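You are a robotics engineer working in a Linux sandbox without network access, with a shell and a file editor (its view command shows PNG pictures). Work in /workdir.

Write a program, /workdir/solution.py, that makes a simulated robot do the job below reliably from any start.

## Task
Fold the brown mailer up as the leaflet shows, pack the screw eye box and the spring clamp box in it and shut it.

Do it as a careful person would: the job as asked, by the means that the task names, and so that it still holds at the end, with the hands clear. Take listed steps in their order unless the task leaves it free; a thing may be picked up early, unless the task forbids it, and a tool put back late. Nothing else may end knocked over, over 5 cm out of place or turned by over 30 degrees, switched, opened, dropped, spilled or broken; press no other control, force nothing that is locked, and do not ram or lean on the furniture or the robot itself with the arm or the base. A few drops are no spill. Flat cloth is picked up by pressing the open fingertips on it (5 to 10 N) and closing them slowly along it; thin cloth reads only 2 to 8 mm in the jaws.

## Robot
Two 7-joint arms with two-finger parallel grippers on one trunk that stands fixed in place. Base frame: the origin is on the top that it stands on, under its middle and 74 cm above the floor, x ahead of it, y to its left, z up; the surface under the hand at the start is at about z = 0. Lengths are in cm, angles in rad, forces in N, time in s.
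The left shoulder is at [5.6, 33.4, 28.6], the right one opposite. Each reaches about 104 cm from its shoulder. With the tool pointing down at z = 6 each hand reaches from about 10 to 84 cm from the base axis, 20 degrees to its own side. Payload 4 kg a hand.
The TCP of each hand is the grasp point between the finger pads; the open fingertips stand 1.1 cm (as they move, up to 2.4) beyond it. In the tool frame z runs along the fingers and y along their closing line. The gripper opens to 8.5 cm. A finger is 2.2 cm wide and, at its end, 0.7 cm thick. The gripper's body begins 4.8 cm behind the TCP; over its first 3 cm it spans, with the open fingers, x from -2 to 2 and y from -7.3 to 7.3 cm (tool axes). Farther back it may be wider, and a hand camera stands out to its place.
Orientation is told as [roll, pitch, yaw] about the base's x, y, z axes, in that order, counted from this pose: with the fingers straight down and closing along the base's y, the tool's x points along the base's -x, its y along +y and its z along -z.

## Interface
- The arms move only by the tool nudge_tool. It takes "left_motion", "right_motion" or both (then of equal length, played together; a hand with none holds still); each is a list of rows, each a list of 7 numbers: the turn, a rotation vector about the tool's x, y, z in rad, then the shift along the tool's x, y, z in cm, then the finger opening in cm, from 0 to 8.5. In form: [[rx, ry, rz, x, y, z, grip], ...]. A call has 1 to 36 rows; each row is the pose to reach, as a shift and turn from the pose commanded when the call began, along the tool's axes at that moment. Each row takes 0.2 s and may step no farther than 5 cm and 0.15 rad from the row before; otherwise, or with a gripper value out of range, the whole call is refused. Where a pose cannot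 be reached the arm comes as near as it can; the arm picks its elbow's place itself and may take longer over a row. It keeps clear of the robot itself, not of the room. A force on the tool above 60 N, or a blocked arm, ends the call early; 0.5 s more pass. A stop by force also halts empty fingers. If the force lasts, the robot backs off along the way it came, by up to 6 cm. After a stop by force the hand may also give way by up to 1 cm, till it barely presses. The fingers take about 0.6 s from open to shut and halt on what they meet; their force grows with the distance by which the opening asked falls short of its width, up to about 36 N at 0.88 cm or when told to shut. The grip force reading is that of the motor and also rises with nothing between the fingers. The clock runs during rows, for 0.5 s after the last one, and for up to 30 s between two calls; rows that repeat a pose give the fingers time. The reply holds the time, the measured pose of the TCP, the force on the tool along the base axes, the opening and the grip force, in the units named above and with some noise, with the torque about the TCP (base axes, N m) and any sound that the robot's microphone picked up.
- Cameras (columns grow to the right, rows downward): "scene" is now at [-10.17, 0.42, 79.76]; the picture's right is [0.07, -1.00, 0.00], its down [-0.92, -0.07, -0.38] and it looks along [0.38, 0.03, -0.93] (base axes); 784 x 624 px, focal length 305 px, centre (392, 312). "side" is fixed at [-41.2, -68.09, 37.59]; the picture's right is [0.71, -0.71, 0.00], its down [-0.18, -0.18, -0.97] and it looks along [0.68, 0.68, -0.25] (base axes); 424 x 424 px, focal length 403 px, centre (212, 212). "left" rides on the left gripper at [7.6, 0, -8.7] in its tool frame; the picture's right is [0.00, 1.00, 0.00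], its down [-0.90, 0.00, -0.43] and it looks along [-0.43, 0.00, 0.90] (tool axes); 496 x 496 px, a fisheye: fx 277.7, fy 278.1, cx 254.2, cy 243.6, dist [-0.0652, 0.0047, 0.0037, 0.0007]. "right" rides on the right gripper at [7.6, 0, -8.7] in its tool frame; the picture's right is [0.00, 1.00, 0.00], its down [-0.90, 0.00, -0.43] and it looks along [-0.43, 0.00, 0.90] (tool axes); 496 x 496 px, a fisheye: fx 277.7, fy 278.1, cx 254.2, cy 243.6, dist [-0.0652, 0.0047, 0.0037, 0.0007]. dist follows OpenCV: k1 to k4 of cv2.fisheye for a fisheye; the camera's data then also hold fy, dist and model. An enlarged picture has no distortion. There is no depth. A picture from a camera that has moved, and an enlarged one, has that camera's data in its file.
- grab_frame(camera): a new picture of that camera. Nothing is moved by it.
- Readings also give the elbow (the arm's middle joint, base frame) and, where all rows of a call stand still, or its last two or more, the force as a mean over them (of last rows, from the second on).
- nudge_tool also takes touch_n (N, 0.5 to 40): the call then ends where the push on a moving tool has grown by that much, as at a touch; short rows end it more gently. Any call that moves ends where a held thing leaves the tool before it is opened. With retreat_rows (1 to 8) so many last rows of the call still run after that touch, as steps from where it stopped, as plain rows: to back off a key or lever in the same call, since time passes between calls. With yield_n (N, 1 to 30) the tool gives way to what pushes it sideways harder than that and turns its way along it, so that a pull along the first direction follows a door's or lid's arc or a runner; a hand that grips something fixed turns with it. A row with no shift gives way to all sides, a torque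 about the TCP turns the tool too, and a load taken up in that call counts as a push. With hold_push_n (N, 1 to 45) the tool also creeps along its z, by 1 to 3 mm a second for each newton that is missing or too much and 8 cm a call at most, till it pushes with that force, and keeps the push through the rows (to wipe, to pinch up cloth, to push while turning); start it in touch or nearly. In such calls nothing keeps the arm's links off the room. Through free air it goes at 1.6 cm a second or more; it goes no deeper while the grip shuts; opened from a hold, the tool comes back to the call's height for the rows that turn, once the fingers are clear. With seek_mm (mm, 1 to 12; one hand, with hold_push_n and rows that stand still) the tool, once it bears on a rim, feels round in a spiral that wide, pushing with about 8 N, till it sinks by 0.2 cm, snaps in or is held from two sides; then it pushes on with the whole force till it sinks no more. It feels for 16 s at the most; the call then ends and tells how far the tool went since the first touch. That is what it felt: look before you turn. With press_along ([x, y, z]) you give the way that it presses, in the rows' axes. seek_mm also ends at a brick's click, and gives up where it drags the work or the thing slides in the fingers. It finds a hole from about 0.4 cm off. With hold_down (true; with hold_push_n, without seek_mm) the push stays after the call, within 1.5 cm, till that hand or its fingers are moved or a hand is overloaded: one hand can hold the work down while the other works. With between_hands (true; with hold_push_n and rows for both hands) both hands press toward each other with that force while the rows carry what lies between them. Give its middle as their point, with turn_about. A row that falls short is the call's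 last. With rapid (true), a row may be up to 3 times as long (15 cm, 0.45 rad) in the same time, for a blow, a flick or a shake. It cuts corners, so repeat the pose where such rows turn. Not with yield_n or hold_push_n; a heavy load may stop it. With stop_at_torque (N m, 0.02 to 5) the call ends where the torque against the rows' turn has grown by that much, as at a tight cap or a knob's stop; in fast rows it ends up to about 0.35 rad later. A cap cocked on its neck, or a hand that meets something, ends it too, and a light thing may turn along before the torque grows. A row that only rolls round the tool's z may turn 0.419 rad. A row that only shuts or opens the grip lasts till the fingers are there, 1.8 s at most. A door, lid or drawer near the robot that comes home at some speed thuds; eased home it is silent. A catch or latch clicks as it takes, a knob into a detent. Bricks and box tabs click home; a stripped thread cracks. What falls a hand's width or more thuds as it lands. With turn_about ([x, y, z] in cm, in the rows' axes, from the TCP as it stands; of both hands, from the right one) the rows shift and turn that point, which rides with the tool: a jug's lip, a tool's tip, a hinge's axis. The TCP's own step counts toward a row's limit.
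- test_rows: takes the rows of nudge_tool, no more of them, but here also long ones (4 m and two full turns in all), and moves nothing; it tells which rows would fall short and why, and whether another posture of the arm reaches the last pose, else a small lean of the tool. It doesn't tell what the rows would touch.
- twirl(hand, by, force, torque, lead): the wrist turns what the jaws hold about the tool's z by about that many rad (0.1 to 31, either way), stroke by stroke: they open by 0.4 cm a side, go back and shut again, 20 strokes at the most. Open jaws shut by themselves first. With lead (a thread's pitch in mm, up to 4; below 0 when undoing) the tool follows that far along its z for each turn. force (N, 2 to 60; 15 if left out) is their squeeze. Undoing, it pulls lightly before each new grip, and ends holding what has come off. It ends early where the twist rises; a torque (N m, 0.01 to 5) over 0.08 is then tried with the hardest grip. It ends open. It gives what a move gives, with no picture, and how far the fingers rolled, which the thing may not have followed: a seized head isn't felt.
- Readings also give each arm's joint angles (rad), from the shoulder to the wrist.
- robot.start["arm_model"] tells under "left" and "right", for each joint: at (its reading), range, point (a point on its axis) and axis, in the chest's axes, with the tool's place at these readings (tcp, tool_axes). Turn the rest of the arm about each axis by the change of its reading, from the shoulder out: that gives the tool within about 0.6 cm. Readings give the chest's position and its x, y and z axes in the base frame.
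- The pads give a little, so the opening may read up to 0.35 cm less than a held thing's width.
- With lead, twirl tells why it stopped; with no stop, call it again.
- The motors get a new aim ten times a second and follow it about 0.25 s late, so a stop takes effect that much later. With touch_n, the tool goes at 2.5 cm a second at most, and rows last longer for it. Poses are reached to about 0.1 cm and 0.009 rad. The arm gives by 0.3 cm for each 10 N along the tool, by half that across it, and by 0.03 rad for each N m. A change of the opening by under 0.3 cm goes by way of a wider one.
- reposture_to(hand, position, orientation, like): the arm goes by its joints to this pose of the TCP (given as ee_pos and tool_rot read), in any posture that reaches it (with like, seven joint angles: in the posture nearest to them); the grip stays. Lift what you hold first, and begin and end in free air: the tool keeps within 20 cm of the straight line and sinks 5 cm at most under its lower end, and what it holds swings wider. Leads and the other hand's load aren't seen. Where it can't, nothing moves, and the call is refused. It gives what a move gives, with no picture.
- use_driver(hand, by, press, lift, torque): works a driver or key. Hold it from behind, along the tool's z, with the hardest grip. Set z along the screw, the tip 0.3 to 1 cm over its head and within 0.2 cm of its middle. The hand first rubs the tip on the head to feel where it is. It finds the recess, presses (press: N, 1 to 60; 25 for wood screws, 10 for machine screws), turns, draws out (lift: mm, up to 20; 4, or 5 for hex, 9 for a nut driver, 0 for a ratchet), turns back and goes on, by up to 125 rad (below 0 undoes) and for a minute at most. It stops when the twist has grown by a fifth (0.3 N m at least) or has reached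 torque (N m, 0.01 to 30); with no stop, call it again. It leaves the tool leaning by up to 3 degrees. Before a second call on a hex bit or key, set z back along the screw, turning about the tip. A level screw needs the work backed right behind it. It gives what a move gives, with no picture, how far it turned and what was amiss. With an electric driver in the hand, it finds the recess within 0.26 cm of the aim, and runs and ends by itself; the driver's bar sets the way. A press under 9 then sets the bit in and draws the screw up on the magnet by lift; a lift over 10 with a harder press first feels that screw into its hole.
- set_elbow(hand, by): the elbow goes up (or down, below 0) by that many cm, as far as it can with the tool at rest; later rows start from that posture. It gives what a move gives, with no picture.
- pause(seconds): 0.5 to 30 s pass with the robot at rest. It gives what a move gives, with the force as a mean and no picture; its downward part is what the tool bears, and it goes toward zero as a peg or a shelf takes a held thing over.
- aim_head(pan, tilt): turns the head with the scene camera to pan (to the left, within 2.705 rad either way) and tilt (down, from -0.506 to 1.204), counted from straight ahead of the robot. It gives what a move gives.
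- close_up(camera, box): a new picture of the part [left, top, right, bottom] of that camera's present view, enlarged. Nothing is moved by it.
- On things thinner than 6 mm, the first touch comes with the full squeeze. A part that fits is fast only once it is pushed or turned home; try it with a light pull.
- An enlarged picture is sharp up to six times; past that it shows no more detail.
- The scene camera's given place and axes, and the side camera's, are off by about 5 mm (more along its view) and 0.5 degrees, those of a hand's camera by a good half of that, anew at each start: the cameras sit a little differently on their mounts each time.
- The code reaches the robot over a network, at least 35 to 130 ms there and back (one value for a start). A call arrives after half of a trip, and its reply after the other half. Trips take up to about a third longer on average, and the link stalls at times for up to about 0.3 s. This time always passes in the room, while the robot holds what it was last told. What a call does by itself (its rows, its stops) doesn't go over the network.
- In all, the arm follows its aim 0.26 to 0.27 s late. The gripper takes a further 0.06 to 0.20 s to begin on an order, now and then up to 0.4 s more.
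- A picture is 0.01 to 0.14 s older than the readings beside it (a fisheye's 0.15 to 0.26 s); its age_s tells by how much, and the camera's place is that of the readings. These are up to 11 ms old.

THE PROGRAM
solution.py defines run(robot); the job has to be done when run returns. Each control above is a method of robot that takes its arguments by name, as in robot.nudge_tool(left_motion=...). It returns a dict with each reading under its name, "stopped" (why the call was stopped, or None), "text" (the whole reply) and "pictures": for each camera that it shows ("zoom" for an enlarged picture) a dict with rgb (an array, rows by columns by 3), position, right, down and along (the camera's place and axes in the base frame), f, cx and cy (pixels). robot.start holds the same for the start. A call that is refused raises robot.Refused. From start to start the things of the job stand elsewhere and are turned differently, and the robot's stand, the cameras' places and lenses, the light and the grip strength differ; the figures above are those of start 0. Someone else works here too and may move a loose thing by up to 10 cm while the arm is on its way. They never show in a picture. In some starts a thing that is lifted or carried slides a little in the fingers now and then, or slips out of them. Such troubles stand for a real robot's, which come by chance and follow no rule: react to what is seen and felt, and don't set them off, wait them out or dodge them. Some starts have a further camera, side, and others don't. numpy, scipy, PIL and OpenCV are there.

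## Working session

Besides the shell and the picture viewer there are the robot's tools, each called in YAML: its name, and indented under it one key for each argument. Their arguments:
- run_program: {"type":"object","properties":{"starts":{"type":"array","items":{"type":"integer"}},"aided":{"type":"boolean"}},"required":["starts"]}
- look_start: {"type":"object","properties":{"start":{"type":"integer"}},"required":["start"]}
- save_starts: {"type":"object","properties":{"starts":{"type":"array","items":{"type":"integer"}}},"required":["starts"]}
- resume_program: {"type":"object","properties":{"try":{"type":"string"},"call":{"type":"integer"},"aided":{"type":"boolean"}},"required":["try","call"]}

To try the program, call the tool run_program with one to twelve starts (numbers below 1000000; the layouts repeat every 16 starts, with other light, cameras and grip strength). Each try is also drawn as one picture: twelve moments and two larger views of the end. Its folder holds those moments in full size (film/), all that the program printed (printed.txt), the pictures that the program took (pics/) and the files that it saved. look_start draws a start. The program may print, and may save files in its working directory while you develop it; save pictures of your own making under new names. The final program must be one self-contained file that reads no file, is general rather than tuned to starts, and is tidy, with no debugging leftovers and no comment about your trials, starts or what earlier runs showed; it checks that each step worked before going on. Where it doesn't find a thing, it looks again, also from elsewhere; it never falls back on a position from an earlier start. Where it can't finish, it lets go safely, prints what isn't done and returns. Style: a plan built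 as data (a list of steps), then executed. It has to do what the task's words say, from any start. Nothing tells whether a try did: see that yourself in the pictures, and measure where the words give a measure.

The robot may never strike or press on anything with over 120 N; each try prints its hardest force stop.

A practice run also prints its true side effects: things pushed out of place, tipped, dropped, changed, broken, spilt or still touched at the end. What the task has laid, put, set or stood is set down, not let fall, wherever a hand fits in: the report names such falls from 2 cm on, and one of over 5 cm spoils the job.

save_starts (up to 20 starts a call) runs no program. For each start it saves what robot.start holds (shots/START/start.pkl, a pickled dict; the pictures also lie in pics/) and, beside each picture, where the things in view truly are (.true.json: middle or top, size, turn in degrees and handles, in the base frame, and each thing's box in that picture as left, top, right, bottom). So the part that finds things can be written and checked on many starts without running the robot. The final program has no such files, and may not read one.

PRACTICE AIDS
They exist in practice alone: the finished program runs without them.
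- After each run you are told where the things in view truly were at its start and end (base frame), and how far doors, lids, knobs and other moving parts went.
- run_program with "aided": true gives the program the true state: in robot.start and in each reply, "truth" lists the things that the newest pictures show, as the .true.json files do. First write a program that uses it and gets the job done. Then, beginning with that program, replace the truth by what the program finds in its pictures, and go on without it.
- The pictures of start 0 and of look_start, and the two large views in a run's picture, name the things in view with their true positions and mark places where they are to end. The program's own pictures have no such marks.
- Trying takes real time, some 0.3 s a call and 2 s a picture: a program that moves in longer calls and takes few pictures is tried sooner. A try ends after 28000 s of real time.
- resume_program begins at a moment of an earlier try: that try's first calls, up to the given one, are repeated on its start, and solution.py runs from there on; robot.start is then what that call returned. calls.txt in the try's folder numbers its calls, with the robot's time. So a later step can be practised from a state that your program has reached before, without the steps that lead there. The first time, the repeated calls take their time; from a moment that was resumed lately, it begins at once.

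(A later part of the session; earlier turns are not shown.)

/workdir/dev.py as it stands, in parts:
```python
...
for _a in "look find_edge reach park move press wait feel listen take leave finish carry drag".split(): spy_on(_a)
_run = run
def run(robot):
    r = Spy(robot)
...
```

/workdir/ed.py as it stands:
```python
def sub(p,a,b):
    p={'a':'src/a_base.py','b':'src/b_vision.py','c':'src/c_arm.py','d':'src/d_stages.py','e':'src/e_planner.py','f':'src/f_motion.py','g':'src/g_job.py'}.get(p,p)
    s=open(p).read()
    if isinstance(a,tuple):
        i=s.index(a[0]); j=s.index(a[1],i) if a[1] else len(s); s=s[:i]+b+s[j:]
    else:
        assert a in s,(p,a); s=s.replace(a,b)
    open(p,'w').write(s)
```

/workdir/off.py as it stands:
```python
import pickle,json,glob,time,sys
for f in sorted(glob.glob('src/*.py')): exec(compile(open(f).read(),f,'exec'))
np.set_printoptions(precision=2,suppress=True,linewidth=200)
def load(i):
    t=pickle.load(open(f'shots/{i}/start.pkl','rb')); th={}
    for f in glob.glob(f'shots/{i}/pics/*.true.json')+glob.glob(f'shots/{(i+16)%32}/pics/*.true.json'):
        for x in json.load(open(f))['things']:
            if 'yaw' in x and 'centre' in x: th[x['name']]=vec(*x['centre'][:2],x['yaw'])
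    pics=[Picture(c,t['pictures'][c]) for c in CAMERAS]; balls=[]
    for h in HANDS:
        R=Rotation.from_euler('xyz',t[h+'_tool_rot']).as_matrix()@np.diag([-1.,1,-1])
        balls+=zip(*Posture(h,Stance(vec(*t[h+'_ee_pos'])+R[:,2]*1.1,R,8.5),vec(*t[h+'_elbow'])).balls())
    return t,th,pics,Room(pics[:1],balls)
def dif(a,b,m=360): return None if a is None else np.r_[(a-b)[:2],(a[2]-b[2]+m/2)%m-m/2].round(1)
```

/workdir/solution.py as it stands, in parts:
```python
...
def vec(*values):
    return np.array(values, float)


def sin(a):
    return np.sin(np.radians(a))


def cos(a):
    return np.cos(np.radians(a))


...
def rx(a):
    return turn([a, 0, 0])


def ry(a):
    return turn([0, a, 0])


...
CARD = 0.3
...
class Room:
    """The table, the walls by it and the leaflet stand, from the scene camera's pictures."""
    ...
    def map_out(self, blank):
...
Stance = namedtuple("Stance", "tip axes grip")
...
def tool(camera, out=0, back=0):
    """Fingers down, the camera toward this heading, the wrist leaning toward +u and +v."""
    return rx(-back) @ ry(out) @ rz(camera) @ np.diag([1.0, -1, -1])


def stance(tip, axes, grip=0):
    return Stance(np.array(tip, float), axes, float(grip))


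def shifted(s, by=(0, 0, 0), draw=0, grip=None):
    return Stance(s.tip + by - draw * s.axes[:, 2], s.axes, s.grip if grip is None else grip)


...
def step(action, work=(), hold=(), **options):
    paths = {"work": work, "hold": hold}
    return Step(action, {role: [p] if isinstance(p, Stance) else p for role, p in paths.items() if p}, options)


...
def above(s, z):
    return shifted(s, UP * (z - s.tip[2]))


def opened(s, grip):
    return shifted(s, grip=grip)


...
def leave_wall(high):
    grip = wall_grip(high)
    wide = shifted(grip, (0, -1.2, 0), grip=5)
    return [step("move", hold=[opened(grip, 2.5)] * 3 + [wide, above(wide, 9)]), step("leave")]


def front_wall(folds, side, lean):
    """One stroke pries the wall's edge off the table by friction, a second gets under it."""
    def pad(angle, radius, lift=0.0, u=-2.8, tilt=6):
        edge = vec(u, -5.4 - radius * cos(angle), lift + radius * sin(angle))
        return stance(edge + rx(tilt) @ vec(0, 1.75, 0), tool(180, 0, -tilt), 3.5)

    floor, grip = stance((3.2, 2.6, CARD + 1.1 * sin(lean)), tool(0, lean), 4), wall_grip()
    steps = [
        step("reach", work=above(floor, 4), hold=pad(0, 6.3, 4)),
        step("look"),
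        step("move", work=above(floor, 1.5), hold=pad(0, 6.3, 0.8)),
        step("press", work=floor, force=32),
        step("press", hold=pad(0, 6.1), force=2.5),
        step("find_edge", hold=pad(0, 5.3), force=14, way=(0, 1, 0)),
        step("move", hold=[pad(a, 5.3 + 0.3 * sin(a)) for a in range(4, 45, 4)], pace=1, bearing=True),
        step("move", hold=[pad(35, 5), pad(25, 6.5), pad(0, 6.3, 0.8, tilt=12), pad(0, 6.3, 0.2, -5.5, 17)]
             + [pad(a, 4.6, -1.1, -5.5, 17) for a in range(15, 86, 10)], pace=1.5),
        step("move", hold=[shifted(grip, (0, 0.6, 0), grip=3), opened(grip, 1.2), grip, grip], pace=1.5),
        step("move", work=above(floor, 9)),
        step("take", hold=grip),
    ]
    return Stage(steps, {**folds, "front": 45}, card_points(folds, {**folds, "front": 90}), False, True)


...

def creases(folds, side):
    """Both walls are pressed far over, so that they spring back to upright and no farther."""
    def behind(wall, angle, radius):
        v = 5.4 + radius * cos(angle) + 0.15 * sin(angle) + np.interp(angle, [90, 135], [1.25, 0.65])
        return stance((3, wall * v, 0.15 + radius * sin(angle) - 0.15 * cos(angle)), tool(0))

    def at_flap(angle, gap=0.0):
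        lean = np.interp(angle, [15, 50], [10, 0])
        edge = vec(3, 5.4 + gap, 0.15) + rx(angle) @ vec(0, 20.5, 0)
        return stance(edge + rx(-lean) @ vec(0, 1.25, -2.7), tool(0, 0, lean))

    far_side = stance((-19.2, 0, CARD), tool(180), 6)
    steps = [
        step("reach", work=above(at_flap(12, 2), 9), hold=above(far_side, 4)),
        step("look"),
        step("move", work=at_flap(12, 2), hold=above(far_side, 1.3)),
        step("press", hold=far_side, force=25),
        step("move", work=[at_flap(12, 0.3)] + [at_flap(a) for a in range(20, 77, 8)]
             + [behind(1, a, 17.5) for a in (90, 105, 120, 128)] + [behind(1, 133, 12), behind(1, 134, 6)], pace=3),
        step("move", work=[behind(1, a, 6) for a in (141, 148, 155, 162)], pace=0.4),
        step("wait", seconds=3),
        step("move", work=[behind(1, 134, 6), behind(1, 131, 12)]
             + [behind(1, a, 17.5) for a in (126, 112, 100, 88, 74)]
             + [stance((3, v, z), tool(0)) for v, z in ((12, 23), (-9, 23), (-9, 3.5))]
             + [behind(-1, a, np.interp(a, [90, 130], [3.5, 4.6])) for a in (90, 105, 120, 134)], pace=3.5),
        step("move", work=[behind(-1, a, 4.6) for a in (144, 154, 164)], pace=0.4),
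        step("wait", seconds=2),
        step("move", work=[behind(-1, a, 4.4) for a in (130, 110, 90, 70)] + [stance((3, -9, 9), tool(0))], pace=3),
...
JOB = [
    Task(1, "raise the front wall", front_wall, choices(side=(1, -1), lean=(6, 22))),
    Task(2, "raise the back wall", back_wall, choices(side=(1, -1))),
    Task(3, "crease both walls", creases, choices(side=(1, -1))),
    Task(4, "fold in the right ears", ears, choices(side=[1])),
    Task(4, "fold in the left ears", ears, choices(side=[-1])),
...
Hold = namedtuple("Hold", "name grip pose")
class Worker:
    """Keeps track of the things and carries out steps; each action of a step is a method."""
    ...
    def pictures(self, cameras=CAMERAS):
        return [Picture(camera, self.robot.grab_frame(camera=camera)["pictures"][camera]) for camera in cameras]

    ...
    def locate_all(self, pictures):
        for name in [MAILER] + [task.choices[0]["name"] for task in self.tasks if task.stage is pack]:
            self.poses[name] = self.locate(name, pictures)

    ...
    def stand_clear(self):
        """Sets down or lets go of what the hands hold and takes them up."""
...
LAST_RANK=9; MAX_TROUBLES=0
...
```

```bash
cd /workdir && ./lg 1 70 150; ./lg 2 14; cat dry.py; sed -n 1,60p geo.py | cut -c1-200
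```

```text
runs/054_start1
#2 t38 reach R[3.1 2.7 3.9] F[-1 0 0] g4.0 L[-2.8 -10.1 4.2] F[0 1 1] g3.6 
#5 t38 look err[-0.1 -0.2 0.5] ((476), 492, 0.00)
#6 t40 move R[2.9 2.6 1.5] F[0 0 1] g4.0 L[-2.9 -10.2 1.] F[0 0 1] g3.6 
#7 t41 press R[3. 2.5 0.6] F[1 1 30] g4.2 
#9 t44 press L[-2.7 -10.1 0.2] F[2 0 4] g3.6 
#10 t46 press L[-2.8 -9. 0.2] F[0 -11 4] g3.7 
#10 t46 find_edge L[-2.8 -9. 0.2] F[0 -11 4] g3.7 
#11 t49 move L[-2.8 -7.5 3.9] F[-2 -8 2] g3.7 FW=42 
#12 t53 move L[-5.4 -4.7 4.1] F[0 -5 1] g3.6 FW=75 
#13 t57 move L[-5.5 -5.4 1.5] F[2 0 4] g0.3 FW=90 
 ! 14 stopped in row 3 (right hand): the held thing left the tool; the commanded pose is now the measured one
#15 t59 move R[3.2 2.6 9.] F[1 0 -1] g4.0 
#15 t59 feel L[-5.4 -5.5 1.5] F[-1 0 1] g0.3 
#15 t59 take L[-5.4 -5.5 1.5] F[-1 0 1] g0.3 
#15 t59 finish raise the front wall 
#16 t64 park 
#17 t66 feel L[-5.4 -5.4 1.5] F[0 0 2] g0.3 
#17 t66 carry err[-0. 0.1 0.5] 
#18 t68 move L[-5.4 -8.6 9.] F[1 0 0] g5.0 err[-0.1 -1.8 1.5] FW=51 
#18 t68 leave err[-0.1 -1.8 1.5] 
#19 t70 park err[-0.1 -1.8 1.5] 
#20 t73 reach L[5.7 -8.9 9.1] F[0 0 0] g7.5 err[-0.1 -1.8 1.5] 
#23 t73 look err[-0. 0.2 -0.1] ((374), 416, 0.00)
#24 t81 move L[5.3 -5.4 1.8] F[0 3 6] g0.3 FW=89 
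#24 t81 feel L[5.3 -5.4 1.8] F[0 3 6] g0.3 
#24 t81 take L[5.3 -5.4 1.8] F[0 3 6] g0.3 
#25 t83 feel L[5.3 -5.4 1.8] F[0 1 7] g0.3 
#25 t83 reach R[-10. 16.9 8.8] F[0 0 0] g8.5 
#28 t83 look err[0. 0.1 -0.1] ((390), 458, 0.01)
#29 t85 move R[-10.5 17.3 8.9] F[0 -1 1] g8.5 L[5.4 -5.3 2.8] F[0 1 1] g0.3 ROW=3 RWT=4 
#30 t87 move R[-10.3 15.9 2.8] F[0 2 -1] g8.5 err[-0.3 0.5 -1.1] 
#31 t88 move R[-10.4 14.7 7.7] F[0 2 -1] g8.5 L[5.3 -5.2 1.8] F[3 -2 8] g0.3 err[-0.1 0.5 -0.1] BW=7 FW=101 L=5 
#32 t92 move R[-10.5 1. 20.3] F[0 2 1] g5.0 err[-0.1 2.4 -1.1] BW=34 FW=140 LFE=-7 LLW=3 L=11 RFE=-7 
#33 t94 wait err[-0.1 2.4 -1.1] 
#34 t98 move R[-10.1 17.1 14.] F[-1 0 0] g8.5 BW=10 FW=90 LFE=-1 L=-1 RFE=-2 
#34 t98 finish raise the back wall 
#35 t101 move L[5.3 -6.9 9.] F[0 0 1] g5.0 FW=80 
#35 t101 leave 
#37 t105 reach R[-3.2 28.3 9.] F[0 0 -1] g0.0 L[19.2 0.2 3.9] F[0 0 0] g6.0 
#40 t105 look err[-0.2 0.7 -1.] ((25), 42, 0.00)
#41 t107 move R[-2.8 29.2 1.5] F[0 0 0] g0.0 L[19. 0.3 1.2] F[-1 0 0] g6.0 err[-0.2 0.8 -1.] ROW=-0 RWT=1 
#44 t112 press L[18.8 0.5 0.2] F[-1 -4 24] g6.2 err[-0.3 0.8 -1.] 
#45 t116 move R[-3.3 3.4 4.6] F[0 0 0] g0.0 err[-0.3 1.3 -3.] L=36 
#46 t119 move R[-3.2 1.7 2.1] F[-1 0 0] g0.0 err[-0.3 1.3 -3.] 
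#47 t122 wait err[-0.3 1.2 -3.] 
#48 t132 move R[-3.3 -2.6 3.6] F[0 -3 0] g0.0 err[-0.3 0.6 -1.] FW=135 
#49 t134 move R[-3.3 -1.9 2.7] F[7 -10 30] g0.0 err[-0.3 0.5 -1.] FW=147 LFE=-19 RFE=-19 
#50 t136 wait err[-0.3 0.5 -1.] FW=153 LFE=-40 RFE=-40 
#51 t138 move R[-3.5 -8.6 9.1] F[0 0 0] g0.0 err[-0.3 0.5 -1.] FW=88 LFE=-17 RFE=-17 
 ! 52 stopped in row 3 (left hand): the held thing left the tool; the commanded pose is now the measured one
#53 t141 move L[18.9 -0. 8.6] F[0 0 0] g6.0 err[-0.3 0.6 -1.] 
#53 t141 finish crease both walls err[-0.3 0.6 -1.] 
#54 t144 park err[-0.3 0.6 -1.] 
#55 t145 reach L[5. -6.9 8.7] F[0 0 1] g7.5 err[-0.3 0.6 -1.] 
#58 t145 look err[-0. 0. -0.] ((94), 97, 0.01)
#59 t149 move L[5.6 -5.4 1.3] F[1 0 1] g0.3 
#59 t149 feel L[5.6 -5.4 1.3] F[1 0 1] g0.3 
#59 t149 take L[5.6 -5.4 1.3] F[1 0 1] g0.3 
#60 t150 park 
#61 t152 feel L[5.5 -5.4 1.4] F[-3 -1 0] g0.6 err[1.3 1.2 -10.5] 
#61 t152 carry err[1.3 1.2 -10.5] 
#62 t155 feel L[5.5 -5.4 1.3] F[-3 -1 1] g0.6 err[1.3 1.2 -10.5] 
#62 t155 reach R[-15.3 10. 7.8] F[0 0 1] g8.5 err[1.3 1.2 -10.5] 
TROUBLE 65 fold in the right ears look the mailer has moved
#65 t155 look err[-0. -0.1 -0.1] ((85), 101, 0.02)
END 65 154.6 32 BW=12 FW=90 LFE=-17 L=36 RFE=-17
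runs/054_start2
#2 t35 reach R[3.4 2.8 3.9] F[0 -1 0] g4.0 L[-2.9 -9.8 4.4] F[0 -1 1] g3.5 
#5 t35 look err[0. -0.2 0.1] ((515), 533, 0.00)
#6 t37 move R[3. 2.5 1.6] F[0 1 -1] g4.0 L[-2.7 -10.2 1.] F[0 0 0] g3.5 
#8 t40 press R[3.2 2.3 0.6] F[-3 1 30] g4.2 
#9 t42 press L[-2.8 -10. 0.2] F[0 0 3] g3.5 
 ! 11 stopped in row 3 (right hand): the force on the tool passed its limit at 60 N (the readings are from after the stop); the commanded pose is now the measured one
TROUBLE 11 raise the front wall press an arm stopped short (stopped in row 3 (right hand): the force on the tool passed its limit at 60 N (the readings are from after the
#11 t45 press L[-2.6 -9.3 0.1] F[1 1 -1] g5.0 err[-0. -0.9 1.1] 
#11 t45 find_edge L[-2.6 -9.3 0.1] F[1 1 -1] g5.0 err[-0. -0.9 1.1] 
END 11 44.6 28 
exec(open('off.py').read()); import os,hashlib
exec(open('t5.py').read().split("exec(open('off.py').read())")[1].split("if __name__")[0])
class DryArms(Arms):
    rows=0
    def measured(s,h,g): return opened(s.aim[h],g) if hasattr(s,'aim') else Arms.measured(s,h,g)
    def send(s,rows,rapid):
        last=s.aim
        for r in rows:
            for h in r: assert norm(tcp(r[h])-tcp(last[h]))<(15 if rapid else 5) and norm(turn_between(last[h],r[h]))<(25 if rapid else 8.5)
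            last=r
        s.aim.update(rows[-1]); s.rows+=len(rows)+3; s.reply=dict(s.reply)
        for h in rows[0]:
            p=Posture(h,s.aim[h]); s.reply[h+'_elbow']=p.limbs[6]; s.reply[h+'_joint angles']=[0]*6+[np.radians(p.last_joint)*(1 if h=='right' else -1)]
        return len(rows)
    def press(s,g,f,w): s.play({h:[x] for h,x in g.items()})
    def wait(s,t): s.rows+=5*t
    def route(s,h,g,*a):
        m,c=Arms.route(s,h,g,*a); s.note=(h,round(m,1),c[0].round(),c[-1].round()); 
        if m<-0.5:
            P=Posture(h,from_polar(h,np.linspace(c[:-1],c[1:],4,axis=1).reshape(-1,6),4)); b,r=P.balls()
            s.note+=('\n via',c[2].round(),*['\n '+str(np.minimum(x,9).round().astype(int)) for x in (P.slack,P.room_slack(a[0]),ball_gap(b,r,*s.balls(OTHER[h]))+1,(a[1].query(b)[0]-r).min(-1))])
        if -1.5<m<-0.5: print('   tight',*s.note)
        return m,c
class Dry(Worker):
    def pictures(s,*a): return []
    def locate(s,n,p): return s.poses[n]
    def feel(s,*a,**k): pass
    listen=check=regauge=feel
    def drag(s,_,goal):
        while True:
            pose=s.poses[MAILER]; lack=vec(*(goal-pose)[:2],wrap(goal[2]-pose[2])); size=max(norm(lack[:2])/6,abs(lack[2])/20)
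            if size<.17: return
            st=pose+np.linspace(0,2,7)[:,None]*lack/max(size,1); T=s.drag_touches(st); s.reach({h:[above(x,2.5)] for h,x in T.items()})
            s.arms.play({h:[placed(above(x,4),st[-1])] for h,x in T.items()}); s.poses[MAILER]=st[3]; print('  drag',[T[h].tip[:2] for h in T])
class R: pass
os.makedirs('/tmp/plans',exist_ok=True); H=hashlib.md5(''.join(open(f).read() for f in sorted(glob.glob('src/[a-e]*.py'))).encode()).hexdigest()[:6]
for i in map(int,sys.argv[1:]):
    t,th,pics,room=load(i); p=th['brown mailer']; room.map_out([to_world(p,o) for o in mailer_shape({}).outlines])
    r=R(); r.start=t; w=Dry(r); w.arms=DryArms(r); w.room=room; w.poses.update({MAILER:p,**{n:th[n] for n in BOXES}}); f=f'/tmp/plans/{i}_{H}'
    try:
        if not os.path.exists(f):
            P=Planner(room,w.poses,JOB); S=P.plan({}); pickle.dump(S,open(f,'wb')); print(i,round(P.solve(JOB,{})[0][0,P.cell(p)]),show(P,S,p) if os.environ.get('V') else '')
        for a,paths,o in pickle.load(open(f,'rb')): getattr(w,a)(paths,**o)
        w.stand_clear(); print(i,'ok',w.arms.rows//5,'s',flush=True)
    except Trouble as e: print(i,'TROUBLE',w.tasks[:1] and w.tasks[0].name,a,e,*w.arms.note,flush=True)
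# offline geometry: card point cloud, hand distance field
from lib import *
I=np.interp
def poly(P,s=0.3):
    P=np.array(P,np.float32); lo,hi=P.min(0),P.max(0)
    G=[(x,y) for x in np.arange(lo[0],hi[0],s) for y in np.arange(lo[1],hi[1],s) if cv2.pointPolygonTest(P,(float(x),float(y)),False)>0]
    for a,c in zip(P,np.roll(P,-1,0)): G+=list(np.linspace(a,c,int(np.linalg.norm(a-c)/s*1.5)+2))
    G=np.array(G); return np.c_[G,np.full(len(G),0.15)]
def rect(a,b,c,d): return [(a,c),(b,c),(b,d),(a,d)]
PAN={'B':(None,None,None,poly(rect(-9.3,9.3,-5.4,5.4))),
 'FW':('B',(0,-5.4),(-1,0),poly(rect(-9,9,-10.8,-5.4))),'BW':('B',(0,5.4),(1,0),poly(rect(-9,9,5.4,10.9))),
 'L':('BW',(0,10.9),(1,0),poly(rect(-8.2,8.2,10.9,21.3))),'TF':('L',(0,21.3),(1,0),poly([(-7.7,21.3),(7.7,21.3),(7.7,24.3),(7.1,25.4),(6,26),(-6,26),(-7.1,25.4),(-7.7,24.3)]))}
for n,s in(('R',1),('L',-1)):
    m=lambda P,t=1:poly([(s*x,t*y) for x,y in P]); ear=[(9,5.7),(13.85,5.7),(13.85,9.1),(11.4,10.5),(9,10.6)]
    PAN[n+'FE']=('FW',(s*9,0),(0,-s),m(ear,-1)); PAN[n+'BE']=('BW',(s*9,0),(0,-s),m(ear))
    PAN[n+'LW']=('L',(s*8.2,0),(0,-s),m([(8.2,11.1),(9.5,11.4),(10.5,12.2),(12.7,15.5),(12.7,18.9),(8.2,20.5)]))
    PAN[n+'OW']=('B',(s*9.3,0),(0,-s),m(rect(9.3,14.8,-5.5,5.5))); PAN[n+'WT']=(n+'OW',(s*14.8,0),(0,-s),m(rect(14.8,15.5,-5.3,5.3)))
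    PAN[n+'IW']=(n+'WT',(s*15.5,0),(0,-s),m([(15.5,-5.1),(20.6,-4.8),(20.6,-3.8),(20.9,-3.8),(20.9,-1.85),(20.6,-1.85),(20.6,1.85),(20.9,1.85),(20.9,3.8),(20.6,3.8),(20.6,4.8),(15.5,5.1)]))
def place(k,P,ang):
    while PAN[k][0]:
        par,o,ax,_=PAN[k]; o=A(*o,0.15); P=Rot.from_rotvec(A(*ax,0)*D(ang.get(k,0))).apply(P-o)+o; k=par
    return P
def card(**ang): return {k:place(k,v[3],ang) for k,v in PAN.items()}
def parts(g):
    t=tip(g); o=g/2; kn=(I(g,[0,4,8.5],[5.55,6.4,6.8]),I(g,[0,4,8.5],[8.9,9.7,10.0])); L={}
    for n,s in(('+',1),('-',-1)):
        L['pad'+n]=('b',(0,s*(o+.325),1.95),(1.1,.325,1.95)); L['fin'+n]=('b',(0,s*(o+.95),2.45),(.8,.3,1.75))
        L['fol'+n]=('c',(s*(o+.6),4.3),(s*(o+2.1),5),.55,1.35); L['cpl'+n]=('c',(s*(o+2.1),5),(s*kn[0],kn[1]),.6,1.4)
        L['ink'+n]=('c',(s*(o+.6),4.3),(s*1.3,7.5+t),.55,1.85); L['drv'+n]=('c',(s*kn[0],kn[1]),(s*3,8.5+t),.6,1.4)
    L['palm']=('c',(-1.3,7.6+t),(1.3,7.6+t),2.8,1.75); L['body']=('z',3.75,10.2+t,14+t); L['wrist']=('z',4.7,14+t,34+t)
    L['bbox']=('b',(-4.2,0,10.35+t),(1.1,1.7,1.85)); L['cam']=('b',(8.05,0,10.05+t),(1.65,1.7,1.65)); L['mod']=('b',(5.5,0,15.3+t),(2.2,4.3,1.3))
    return L
def sdf(P,p,R,g):
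    Q=(P-p)@R*A(1,1,-1); out={}
    def comb(*d): d=np.stack(d,1); return np.linalg.norm(np.maximum(d,0),axis=1)+np.minimum(d.max(1),0)
    for k,q in parts(g).items():
        if q[0]=='b': out[k]=comb(*(abs(Q-q[1])-q[2]).T)
        elif q[0]=='z': out[k]=comb(np.hypot(Q[:,0],Q[:,1])-q[1],abs(Q[:,2]-(q[2]+q[3])/2)-(q[3]-q[2])/2)
        else:
            a,c=A(*q[1]),A(*q[2]); t=np.clip((Q[:,1:]-a)@(c-a)/((c-a)@(c-a)),0,1)
            out[k]=comb(np.linalg.norm(Q[:,1:]-a-t[:,None]*(c-a),axis=1)-q[3],abs(Q[:,0])-q[4])
    return out
def near(wp,m=0.5,tag='',**ang):
    S=[]
    for k,P in card(**ang).items():
        for n,d in sdf(P,A(*wp[0]),wp[1],wp[2]).items():
            if d.min()-0.15<m: S.append(f'{k}/{n}:{d.min()-0.15:.1f}')
    print(tag,A(*wp[0]),*S)
def fit(wp,k,dirn,gap=0,**ang):
    """slide the waypoint along dirn (from far) till the hand touches panel k"""
    P=place(k,PAN[k][3],ang); d=A(*dirn)/np.linalg.norm(dirn); p=A(*wp[0])-1.5*d
    for _ in range(12): p=p+d*(min(x.min() for x in sdf(P,p,wp[1],wp[2]).values())-0.15-gap)
    return (p,wp[1],wp[2])
def ear(sg,t,e,th,**kw):
    k='LR'[sg>0]+'FB'[t>0]+'E'; w=earwp(sg,t,e,th,**kw)
    return fit(w,k,(-sg*sind(e),-t*cosd(e),0),**{k:e,'FW':th,'BW':th})
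def bear(sg,e,th):
    E=[-15,0,25,50,70,90,120,160]
    g=I(e,E,[8.5,8.5,7,4.3,2,0,0,0]); lu=I(e,E,[13,13,13,12,8,3,0,0]); lv=I(e,E,[0,0,6,16,19,20,20,21]); d=I(e,E,[4.3,4.3,4.3,4.1,3.9,3.7,3.5,3.4])
    R=T(90-90*sg,sg*lu,-lv); p=wallpt(1,th,sg*(9+d*cosd(e)+1.0*sind(e)),2.2,d*sind(e)-1.0*cosd(e)); p[2]=1.8+g*sind(lv)*.8
```

```bash
cd /workdir && cat > /tmp/e.py <<'EOF'
from ed import sub
sub('d',"stance((3.2, 2.6, CARD + 1.1 * sin(lean)), tool(0, lean), 4)","stance((1.8, 3, CARD + 1.1 * sin(lean)), tool(0, lean), 6.5)")
sub('d',"lift=0.0, u=-2.8, tilt=6","lift=0.0, u=-2.5, tilt=6")
sub('d','step("press", work=floor, force=32)','step("press", work=floor, force=37)')
sub('d',"hold=[opened(grip, 2.5)] * 3 + [wide, above(wide, 9)])","hold=[opened(grip, 1.3)] * 4 + [wide, above(wide, 9)])")
sub('d',"wide = shifted(grip, (0, -1.2, 0), grip=5)","wide = shifted(grip, (0, -1.5, 0), grip=5)")
sub('d',("def creases(","        step(\"move\", work=[behind(1, a, 6) for a in (141"),'''def creases(folds, side):
    """Both walls are pressed far over, so that they spring back to upright and no farther."""
    def behind(wall, angle, radius):
        v = 5.4 + radius * cos(angle) + 0.15 * sin(angle) + np.interp(angle, [90, 135], [1.25, 0.65])
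        return stance((3, wall * v, 0.15 + radius * sin(angle) - 0.15 * cos(angle)), tool(0))

    def under_flap(angle, gap=0.0):
        edge = vec(7.7 + gap, 5.4, 0.15) + rx(angle) @ vec(0, 17.8, -0.15)
        return stance(edge + (0, 1.25 * sin(angle), 0) + ry(35) @ vec(1.1, 0, -2.4), tool(0, 35))

    far_side = stance((-19.2, 0, CARD), tool(180), 6)
    steps = [
        step("reach", work=above(under_flap(11.5, 2.5), 7), hold=above(far_side, 4)),
        step("look"),
        step("move", work=under_flap(11.5, 2.5), hold=above(far_side, 1.3)),
        step("press", hold=far_side, force=25),
        step("move", work=[under_flap(11.5), under_flap(16, -0.2)], pace=1.2),
        step("move", work=[under_flap(a, -0.3) for a in range(24, 97, 9)]
             + [behind(1, a, 17.5) for a in (105, 120, 128)] + [behind(1, 133, 12), behind(1, 134, 6)], pace=3),
''')
sub('dev.py','_run = run\n','''if STATE:
    import base64
    S = pickle.loads(base64.b64decode(STATE))
    def _survey(w):
        r = w.room = Room.__new__(Room); r.cells = np.moveaxis(np.indices(r.SIZE, np.float32), 0, -1) + r.LOW.astype(np.float32)
        r.sides, r.walls, r.stand = S["room"]; r.find_stand = lambda b: None; r.map_out(None)
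        w.tasks = [t for t in JOB if t.name in S["tasks"]]; w.folds, w.poses, w.gauge.errors, w.gauge.spread = S["folds"], S["poses"], S["errors"], S["spread"]
        w.holds = {h: Hold(n, Stance(*g), p) for h, (n, g, p) in S["holds"].items()}
        w.stand_clear(); w.locate_all(w.pictures())
    Worker.survey = _survey
_run = run
''')
EOF
python3 - < /tmp/e.py
cat > mk <<'EOF'
#!/bin/bash
# ./mk final | ./mk [LAST_RANK] [MAX_TROUBLES] [stateN.pkl to resume from]
if [ "$1" = final ]; then cat src/*.py > solution.py; else (cat src/*.py; echo "LAST_RANK=${1:-9}; MAX_TROUBLES=${2:-1}; STATE='$([ -n "$3" ] && base64 -w0 $3)'"; cat dev.py) > solution.py; fi
python3 -m py_compile solution.py; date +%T
EOF
cat t5.py | head -40; time V=1 ./dr 1 2 0 3 12 10
```

```text
exec(open('off.py').read())
def detail(P,steps,pose):
    m={}
    for moved,st in key_stances([s for s in steps if 'frame' not in s.options]):
        ps={h:Posture(h,placed(s,pose)) for h,s in st.items()}
        for h in moved:
            p=ps[h]; b,r=p.balls(); sp=norm(p.wrist-SHOULDER[h]); k=h[0].upper()
            d={k+'near':sp-24.6,k+'far':71.5-sp,k+'j7':(168-abs(p.last_joint))/7,k+'room':(P.room.gap(b)-r).min()-.5}
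            if p.slack<min(list(d.values())[:3])-1e-6: d[k+'oth']=p.slack
            for a,v in d.items(): m[a]=min(m.get(a,9),v)
        if len(ps)==2: a,b=ps.values(); m['arms']=min(m.get('arms',9),ball_gap(a.limbs,a.limb_radii,b.limbs,b.limb_radii)+1)
    return ','.join(f'{k}{v:.1f}' for k,v in m.items() if v<1.2)
def show(P,S,p):
    o=[];cur=[]
    for s in S:
        a,paths,op=s; cur.append(s)
        if a=='carry': o.append('>'*(len(op['corners'])-1)+'(%d,%d,%d)'%(*op['corners'][-1][:2],wrap(op['corners'][-1][2]))); p=op['corners'][-1]; cur=[]
        if a=='drag': o.append('DRAG(%d,%d,%d)'%tuple(op['goal'])); p=op['goal']
        if a=='take': h=list(paths)[0]; o.append(h[0].upper()+(op['frame'][:3] if 'frame' in op else '+-'[int(paths[h][0].tip[0]<0)]))
        if a=='leave' and op: o.append('PUT(%d,%d)'%tuple(op['at'][:2]))
        if a=='leave' and paths=={} and not any('frame' in x.options for x in cur): cur=[]
        if a=='finish': o.append(op['task'].stage.__name__[:4]+'['+detail(P,cur,p)+']'); cur=[]
    return ' '.join(o).replace('[]','')
if __name__=='__main__':
  for i in map(int,sys.argv[1:]):
    t,th,pics,room=load(i); sh=mailer_shape({}); p=th['brown mailer']; room.map_out([to_world(p,o) for o in sh.outlines])
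    t0=time.time(); P=Planner(room,{MAILER:p,**{n:th[n] for n in BOXES}},JOB)
    try: S=P.plan({})
    except Trouble as e:
        print(i,e,[ (k[0],np.round(v[0].min())) for k,v in P.solved.items()]); continue
    print(i,'%.0fs'%(time.time()-t0),round(P.solve(JOB,{})[0][0,P.cell(p)]),show(P,S,p),flush=True)
2 267 L- fron[arms0.9] >>>(24,-8,-156) L+ back >(24,-10,-166) crea L+ >>(22,-10,154) ears R- >>>(28,-10,74) ears side L+ >(28,-10,94) side >(28,-10,84) Lscr pack Rspr pack R- >(28,-16,74) flap[Loth1.1] >(28,-6,84) shut
2 ok 303.0 s
1 211 L- fron >>(26,-14,-179) L+ back crea L+ >(22,-14,151) ears R- >(28,-14,71) ears >(28,-14,81) side >(30,-18,81) L+ side Rscr pack Rspr pack R- flap >(30,-8,81) shut
1 ok 291.0 s
3 290 DRAG(31,36,-53) R+ fron back >>(33,26,27) crea R- >>(29,30,27) ears L+ >>(29,24,107) ears >(29,24,97) side >(29,24,107) R- side >(33,18,157) Lscr pack Rspr pack R+ >>(27,12,-143) flap >>>(29,-3,-173) shut
  drag [array([-14.,   2.]), array([7., 2.])]
  drag [array([-14.,   2.]), array([ 7., -2.])]
  drag [array([ 3.5, 22. ]), array([10.5, -2. ])]
  drag [array([ 3.5, 22. ]), array([ 7., -6.])]
3 ok 316.0 s
0 375 Rspr PUT(45,-51) DRAG(15,4,-219) DRAG(19,4,-219) R- fron >>>(25,-21,161) L+ >(29,-21,171) back >(29,-19,171) crea L+ >(23,-19,161) ears >(25,-21,161) R- >>(31,-21,141) ears[Lj71.0] >>(25,-7,81) side L+ >(29,-7,91) side >(25,-7,91) Lscr pack Rspr pack R+ >>(21,-9,-139) flap >(27,-7,-179) shut
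  drag [array([-3.5, 22. ]), array([-3.5, -2. ])]
  drag [array([-3.5,  2. ]), array([-3.5, 22. ])]
  drag [array([-3.5,  2. ]), array([-7., 18.])]
  drag [array([ 0., -2.]), array([-7., 14.])]
  drag [array([ 0., -2.]), array([-7., 10.])]
  drag [array([-7., -6.]), array([-7., 10.])]
  drag [array([-3.5, 18. ]), array([-14.,  -2.])]
  drag [array([-7.,  2.]), array([14.,  2.])]
0 ok 379.0 s
10 388 Lscr PUT(19,-4) Rspr PUT(5,15) L+ fron >>>(39,33,19) R- back >>(43,33,29) crea R- >>(31,33,19) ears >(33,33,19) L+ >(33,27,39) ears[Rj70.7] >(33,27,59) side[arms0.8] >(33,31,19) R- side >(37,31,19) Lscr pack Rspr pack L+ >(39,29,39) flap[Rj70.2,Rroom1.0,Roth0.4] >(33,29,79) shut[Rfar0.2,Rj7-0.3,Rroom0.3]
10 ok 342.0 s
12 478 Rspr PUT(33,31) R- fron[Rroom0.7] >>>(19,-16,142) L+ >(31,-30,152) back >(31,-32,142) crea R- >(25,-30,132) ears[Lj70.5,Lroom0.4] >(25,-30,142) L+ ears >(23,-22,142) side >(21,-18,142) R- >(25,-6,82) side >(21,-8,82) Rscr pack Rspr pack L- >(21,-14,-48) flap >>(21,1,92) shut
12 ok 339.0 s
real	1m23.922s
user	2m39.854s
sys	0m4.397s
```

```bash
cd /workdir && ./mk 9 0
```

```text
15:51:41
```

run_program:
  starts: [1,2,3,10]
  aided: true

```text
start 1: the program ran to its end; ended at 115 s after 44 calls; force stops 1, the hardest at 60 N; side effects: parcel right dust is still touched; parcel right roll is still touched; parcel right inner is still touched; parcel flap is still touched; picture: runs/055_start1/film.png
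truly, at the start (base frame, cm): brown mailer middle [22.4, -18.3, 0.2], turned 121.0 degrees; screw eye box middle [19.0, -56.7, 1.0], turned 118.0 degrees; brown mailer inside top [22.1, -18.5, 0.3], turned 121.0 degrees; spring clamp box middle [17.7, 12.7, 0.9], turned -158.0 degrees; brown mailer front wall middle [29.4, -14.1, 0.2], turned to 0.0 degrees (shut 90.0, open 0.0); brown mailer right front ear middle [23.3, -4.4, 0.2], turned to -0.0 degrees (shut 90.0, open 0.0); brown mailer left front ear middle [35.2, -23.8, 0.2], turned to -0.0 degrees (shut 90.0, open 0.0); brown mailer right outer wall middle [16.1, -8.0, 0.2], turned to -0.0 degrees (shut 90.0, open 0.0); brown mailer right wall top middle [14.5, -5.4, 0.2], turned to 0.0 degrees (shut 90.0, open 0.0); brown mailer right inner wall middle [12.9, -2.8, 0.2], turned to 0.0 degrees (shut 90.0, open 0.0); brown mailer left outer wall middle [28.7, -28.6, 0.2], turned to -0.0 degrees (shut 90.0, open 0.0); brown mailer left wall top middle [30.3, -31.3, 0.2], turned to 0.0 degrees (shut 90.0, open 0.0); brown mailer back wall middle [15.5, -22.6, 0.2], turned to -0.0 degrees (shut 90.0, open 0.0); brown mailer right back ear middle [9.7, -12.8, 0.2], turned to 0.0 degrees (shut 90.0, open 0.0); brown mailer left inner wall middle [31.9, -33.9, 0.2], turned to 0.0 degrees (shut 90.0, open 0.0); brown mailer left back ear middle [21.5, -32.2, 0.2], turned to 0.0 degrees (shut 90.0, open 0.0)
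truly, at the end (base frame, cm): brown mailer middle [23.3, -14.6, 0.2], turned -174.0 degrees; screw eye box middle [19.0, -56.7, 1.0], turned 118.0 degrees; brown mailer inside top [23.3, -15.0, 0.3], turned -174.0 degrees; spring clamp box middle [17.7, 12.7, 0.9], turned -158.0 degrees; brown mailer right inner wall middle [5.2, -16.6, 0.2], turned to 0.1 degrees (shut 90.0, open 0.0); brown mailer right wall top middle [8.2, -16.2, 0.2], turned to -0.1 degrees (shut 90.0, open 0.0); brown mailer right outer wall middle [11.3, -15.9, 0.2], turned to 0.0 degrees (shut 90.0, open 0.0); brown mailer left lid wing middle [33.4, -12.8, 9.1], turned to 1.3 degrees (shut 90.0, open 0.0); brown mailer right back ear middle [12.4, -19.8, 2.4], turned to -0.7 degrees (shut 90.0, open 0.0); brown mailer lid middle [23.2, -14.0, 9.0], turned to 4.5 degrees (shut 90.0, open 0.0); brown mailer left back ear middle [35.0, -17.4, 2.4], turned to -0.9 degrees (shut 90.0, open 0.0); brown mailer back wall middle [23.7, -18.5, 2.5], turned to 122.0 degrees (shut 90.0, open 0.0); brown mailer right front ear middle [11.4, -9.9, 2.7], turned to -1.2 degrees (shut 90.0, open 0.0); brown mailer right lid wing middle [13.1, -15.3, 9.3], turned to -9.6 degrees (shut 90.0, open 0.0); brown mailer left outer wall middle [35.3, -13.3, 0.2], turned to 0.2 degrees (shut 90.0, open 0.0); brown mailer tuck flap middle [23.0, -11.9, 15.4], turned to -60.8 degrees (shut 90.0, open 0.0)
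truly, parts that move: brown mailer front wall turns from 90 (shut) to 0 (open) degrees: 0 at the start, 0 to 139.8 on the way, 79.3 at the end; brown mailer right front ear turns from 90 (shut) to 0 (open) degrees: -0 at the start, -7.1 to -0 on the way, -1.2 at the end; brown mailer left front ear turns from 90 (shut) to 0 (open) degrees: -0 at the start, -7 to -0 on the way, -1.2 at the end; brown mailer right outer wall turns from 90 (shut) to 0 (open) degrees: -0 at the start, -0 to 3.5 on the way, 0 at the end; brown mailer right wall top turns from 90 (shut) to 0 (open) degrees: 0 at the start, -0.1 to 3.2 on the way, -0.1 at the end; brown mailer right inner wall turns from 90 (shut) to 0 (open) degrees: 0 at the start, 0 to 1.4 on the way, 0.1 at the end; brown mailer left outer wall turns from 90 (shut) to 0 (open) degrees: -0 at the start, -0 to 0.7 on the way, 0.2 at the end; brown mailer left wall top turns from 90 (shut) to 0 (open) degrees: 0 at the start, 0 to 0 on the way, -0 at the end

start 2: the program ran to its end; ended at 134 s after 52 calls; force stops 0; side effects: parcel right inner is still touched; picture: runs/055_start2/film.png
truly, at the start (base frame, cm): brown mailer middle [24.8, -12.2, 0.2], turned 114.0 degrees; screw eye box middle [19.1, -37.0, 1.0], turned 74.0 degrees; brown mailer inside top [24.4, -12.4, 0.3], turned 114.0 degrees; spring clamp box middle [21.8, 23.3, 0.9], turned 58.0 degrees; brown mailer front wall middle [32.2, -8.9, 0.2], turned to 0.0 degrees (shut 90.0, open 0.0); brown mailer left inner wall middle [32.2, -28.8, 0.2], turned to 0.0 degrees (shut 90.0, open 0.0); brown mailer left front ear middle [36.7, -19.3, 0.2], turned to -0.0 degrees (shut 90.0, open 0.0); brown mailer right front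 ear middle [27.4, 1.4, 0.2], turned to -0.0 degrees (shut 90.0, open 0.0); brown mailer left wall top middle [31.0, -26.1, 0.2], turned to 0.0 degrees (shut 90.0, open 0.0); brown mailer left outer wall middle [29.7, -23.2, 0.2], turned to -0.0 degrees (shut 90.0, open 0.0)
truly, at the end (base frame, cm): brown mailer middle [24.2, -10.6, 0.2], turned -166.0 degrees; screw eye box middle [19.1, -37.5, 1.0], turned 69.0 degrees; brown mailer inside top [24.2, -11.0, 0.3], turned -166.0 degrees; spring clamp box middle [21.8, 23.3, 0.9], turned 58.0 degrees; brown mailer right inner wall middle [6.5, -14.9, 0.1], turned to 0.5 degrees (shut 90.0, open 0.0); brown mailer right wall top middle [9.4, -14.2, 0.2], turned to -0.5 degrees (shut 90.0, open 0.0); brown mailer right outer wall middle [12.4, -13.5, 0.2], turned to -0.0 degrees (shut 90.0, open 0.0); brown mailer right back ear middle [14.8, -19.4, 2.7], turned to -19.6 degrees (shut 90.0, open 0.0); brown mailer right front ear middle [11.6, -6.9, 2.5], turned to -1.4 degrees (shut 90.0, open 0.0); brown mailer tuck flap middle [25.5, -16.3, 18.2], turned to -30.7 degrees (shut 90.0, open 0.0); brown mailer right lid wing middle [15.9, -18.9, 11.0], turned to -27.1 degrees (shut 90.0, open 0.0); brown mailer lid middle [25.4, -15.7, 10.9], turned to 7.5 degrees (shut 90.0, open 0.0); brown mailer left lid wing middle [35.3, -13.3, 11.0], turned to -0.1 degrees (shut 90.0, open 0.0); brown mailer back wall middle [25.5, -16.0, 2.9], turned to 87.2 degrees (shut 90.0, open 0.0); brown mailer front wall middle [22.6, -4.2, 2.6], turned to 65.7 degrees (shut 90.0, open 0.0); brown mailer left front ear middle [33.6, -1.6, 2.5], turned to -1.1 degrees (shut 90.0, open 0.0)
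truly, parts that move: brown mailer front wall turns from 90 (shut) to 0 (open) degrees: 0 at the start, 0 to 139.9 on the way, 65.7 at the end; brown mailer left inner wall turns from 90 (shut) to 0 (open) degrees: 0 at the start, 0 to 0 on the way, -0 at the end; brown mailer left front ear turns from 90 (shut) to 0 (open) degrees: -0 at the start, -7.3 to -0 on the way, -1.1 at the end; brown mailer right front ear turns from 90 (shut) to 0 (open) degrees: -0 at the start, -7.3 to 0.1 on the way, -1.4 at the end; brown mailer left wall top turns from 90 (shut) to 0 (open) degrees: 0 at the start, 0 to 0 on the way, -0 at the end; brown mailer left outer wall turns from 90 (shut) to 0 (open) degrees: -0 at the start, -0 to 0.2 on the way, 0.1 at the end; brown mailer back wall turns from 90 (shut) to 0 (open) degrees: -0 at the start, -0 to 153.6 on the way, 87.2 at the end; brown mailer right outer wall turns from 90 (shut) to 0 (open) degrees: -0 at the start, -0 to 2.7 on the way, -0 at the end

start 3: the program ran to its end; ended at 102 s after 56 calls; force stops 1, the hardest at 60 N; side effects: parcel is still touched; parcel front is still touched; parcel back is still touched; picture: runs/055_start3/film.png
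truly, at the start (base frame, cm): brown mailer middle [27.8, 42.7, 0.2], turned -123.0 degrees; screw eye box middle [60.3, 56.1, 1.0], turned 28.0 degrees; brown mailer inside top [28.2, 42.5, 0.3], turned -123.0 degrees; spring clamp box middle [12.6, 10.2, 0.9], turned 116.0 degrees; brown mailer left back ear middle [40.8, 47.8, 0.2], turned to 0.0 degrees (shut 90.0, open 0.0); brown mailer left lid wing middle [47.0, 42.3, 0.2], turned to 0.0 degrees (shut 90.0, open 0.0); brown mailer left wall top middle [36.2, 55.4, 0.2], turned to 0.0 degrees (shut 90.0, open 0.0); brown mailer left outer wall middle [34.5, 52.8, 0.2], turned to -0.0 degrees (shut 90.0, open 0.0); brown mailer left inner wall middle [37.9, 57.9, 0.2], turned to 0.0 degrees (shut 90.0, open 0.0); brown mailer back wall middle [34.6, 38.2, 0.2], turned to -0.0 degrees (shut 90.0, open 0.0); brown mailer lid middle [41.3, 33.8, 0.2], turned to -0.0 degrees (shut 90.0, open 0.0); brown mailer right lid wing middle [35.7, 25.3, 0.2], turned to 0.0 degrees (shut 90.0, open 0.0); brown mailer left front ear middle [27.4, 56.6, 0.2], turned to -0.0 degrees (shut 90.0, open 0.0); leaflet middle [63.2, 21.3, 13.3], turned -126.0 degrees; brown mailer tuck flap middle [47.6, 29.6, 0.2], turned to -0.0 degrees (shut 90.0, open 0.0); brown mailer right back ear middle [28.2, 28.8, 0.2], turned to 0.0 degrees (shut 90.0, open 0.0)
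truly, at the end (base frame, cm): brown mailer middle [31.8, 37.7, 0.2], turned -53.0 degrees; screw eye box middle [60.3, 56.1, 1.0], turned 28.0 degrees; brown mailer inside top [32.1, 38.0, 0.3], turned -53.0 degrees; spring clamp box middle [12.6, 10.2, 0.9], turned 116.0 degrees; brown mailer front wall middle [25.3, 32.9, 0.2], turned to 1.1 degrees (shut 90.0, open 0.0); brown mailer back wall middle [38.4, 42.6, 0.2], turned to 0.0 degrees (shut 90.0, open 0.0); brown mailer right front ear middle [32.1, 23.9, 0.2], turned to 0.3 degrees (shut 90.0, open 0.0); brown mailer left outer wall middle [24.6, 47.5, 0.2], turned to 0.9 degrees (shut 90.0, open 0.0); brown mailer left back ear middle [31.5, 51.6, 0.2], turned to 1.3 degrees (shut 90.0, open 0.0); brown mailer right outer wall middle [39.0, 28.0, 0.2], turned to 0.3 degrees (shut 90.0, open 0.0); brown mailer left wall top middle [22.7, 49.9, 0.2], turned to 0.1 degrees (shut 90.0, open 0.0); brown mailer lid middle [44.8, 47.4, 0.2], turned to 0.1 degrees (shut 90.0, open 0.0); brown mailer left front ear middle [18.6, 42.1, 0.2], turned to 0.8 degrees (shut 90.0, open 0.0); brown mailer right back ear middle [45.0, 33.4, 0.2], turned to 0.5 degrees (shut 90.0, open 0.0); brown mailer right wall top middle [40.9, 25.6, 0.2], turned to -0.1 degrees (shut 90.0, open 0.0); brown mailer left lid wing middle [38.7, 55.6, 0.2], turned to 0.2 degrees (shut 90.0, open 0.0)
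truly, parts that move: brown mailer left back ear turns from 90 (shut) to 0 (open) degrees: 0 at the start, 0 to 1.3 on the way, 1.3 at the end; brown mailer left lid wing turns from 90 (shut) to 0 (open) degrees: 0 at the start, 0 to 0.2 on the way, 0.2 at the end; brown mailer left wall top turns from 90 (shut) to 0 (open) degrees: 0 at the start, -0.1 to 0.1 on the way, 0.1 at the end; brown mailer left outer wall turns from 90 (shut) to 0 (open) degrees: -0 at the start, -0 to 0.9 on the way, 0.9 at the end; brown mailer left inner wall turns from 90 (shut) to 0 (open) degrees: 0 at the start, 0 to 0.2 on the way, 0.2 at the end; brown mailer back wall turns from 90 (shut) to 0 (open) degrees: -0 at the start, -0 to -0 on the way, 0 at the end; brown mailer lid turns from 90 (shut) to 0 (open) degrees: -0 at the start, -0 to 0.1 on the way, 0.1 at the end; brown mailer right lid wing turns from 90 (shut) to 0 (open) degrees: 0 at the start, 0 to 0.3 on the way, 0.3 at the end

start 10: the program ran to its end; ended at 73 s after 30 calls; force stops 0; side effects: none; picture: runs/055_start10/film.png
truly, at the start (base frame, cm): brown mailer middle [33.5, 41.2, 0.2], turned 99.0 degrees; screw eye box middle [55.4, 52.7, 1.0], turned -155.0 degrees; brown mailer inside top [33.1, 41.1, 0.3], turned 99.0 degrees; spring clamp box middle [20.1, 15.7, 0.9], turned -155.0 degrees; leaflet middle [52.5, 10.1, 13.3], turned -143.0 degrees; brown mailer left inner wall middle [36.5, 23.2, 0.2], turned to 0.0 degrees (shut 90.0, open 0.0); brown mailer left wall top middle [36.0, 26.2, 0.2], turned to 0.0 degrees (shut 90.0, open 0.0); brown mailer right front ear middle [39.6, 53.7, 0.2], turned to -0.0 degrees (shut 90.0, open 0.0); brown mailer right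 wall top middle [31.0, 56.2, 0.2], turned to 0.0 degrees (shut 90.0, open 0.0); brown mailer right inner wall middle [30.5, 59.2, 0.2], turned to 0.0 degrees (shut 90.0, open 0.0); brown mailer right outer wall middle [31.5, 53.1, 0.2], turned to -0.0 degrees (shut 90.0, open 0.0); brown mailer left outer wall middle [35.5, 29.3, 0.2], turned to -0.0 degrees (shut 90.0, open 0.0); brown mailer left back ear middle [27.5, 28.7, 0.2], turned to 0.0 degrees (shut 90.0, open 0.0); brown mailer front wall middle [41.5, 42.5, 0.2], turned to 0.0 degrees (shut 90.0, open 0.0); brown mailer right back ear middle [23.8, 51.1, 0.2], turned to 0.0 degrees (shut 90.0, open 0.0); brown mailer left front ear middle [43.3, 31.3, 0.2], turned to -0.0 degrees (shut 90.0, open 0.0)
truly, at the end (base frame, cm): brown mailer middle [33.5, 41.2, 0.2], turned 99.0 degrees; screw eye box middle [23.4, -3.3, 1.0], turned -120.0 degrees; brown mailer inside top [33.1, 41.1, 0.3], turned 99.0 degrees; spring clamp box middle [31.3, -18.9, 0.9], turned -80.0 degrees; brown mailer back wall middle [25.5, 39.9, 0.2], turned to -0.0 degrees (shut 90.0, open 0.0); brown mailer front wall middle [41.5, 42.5, 0.2], turned to 0.0 degrees (shut 90.0, open 0.0); brown mailer left outer wall middle [35.5, 29.3, 0.2], turned to -0.0 degrees (shut 90.0, open 0.0); brown mailer left back ear middle [27.5, 28.7, 0.2], turned to 0.0 degrees (shut 90.0, open 0.0); brown mailer left front ear middle [43.3, 31.3, 0.2], turned to -0.0 degrees (shut 90.0, open 0.0); brown mailer left wall top middle [36.0, 26.2, 0.2], turned to 0.0 degrees (shut 90.0, open 0.0); brown mailer right outer wall middle [31.5, 53.1, 0.2], turned to -0.0 degrees (shut 90.0, open 0.0); brown mailer left inner wall middle [36.5, 23.2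, 0.2], turned to 0.0 degrees (shut 90.0, open 0.0); brown mailer lid middle [17.6, 38.6, 0.2], turned to -0.0 degrees (shut 90.0, open 0.0); brown mailer right back ear middle [23.8, 51.1, 0.2], turned to 0.0 degrees (shut 90.0, open 0.0); brown mailer right front ear middle [39.6, 53.7, 0.2], turned to -0.0 degrees (shut 90.0, open 0.0); brown mailer left lid wing middle [19.2, 28.5, 0.2], turned to 0.0 degrees (shut 90.0, open 0.0)
truly, parts that move: brown mailer left inner wall turns from 90 (shut) to 0 (open) degrees: 0 at the start, 0 to 0 on the way, 0 at the end; brown mailer left wall top turns from 90 (shut) to 0 (open) degrees: 0 at the start, 0 to 0 on the way, 0 at the end; brown mailer right front ear turns from 90 (shut) to 0 (open) degrees: -0 at the start, -0 to -0 on the way, -0 at the end; brown mailer right wall top turns from 90 (shut) to 0 (open) degrees: 0 at the start, 0 to 0 on the way, 0 at the end; brown mailer right inner wall turns from 90 (shut) to 0 (open) degrees: 0 at the start, 0 to 0 on the way, 0 at the end; brown mailer right outer wall turns from 90 (shut) to 0 (open) degrees: -0 at the start, -0 to -0 on the way, -0 at the end; brown mailer left outer wall turns from 90 (shut) to 0 (open) degrees: -0 at the start, -0 to -0 on the way, -0 at the end; brown mailer left back ear turns from 90 (shut) to 0 (open) degrees: 0 at the start, 0 to 0 on the way, 0 at the end
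```

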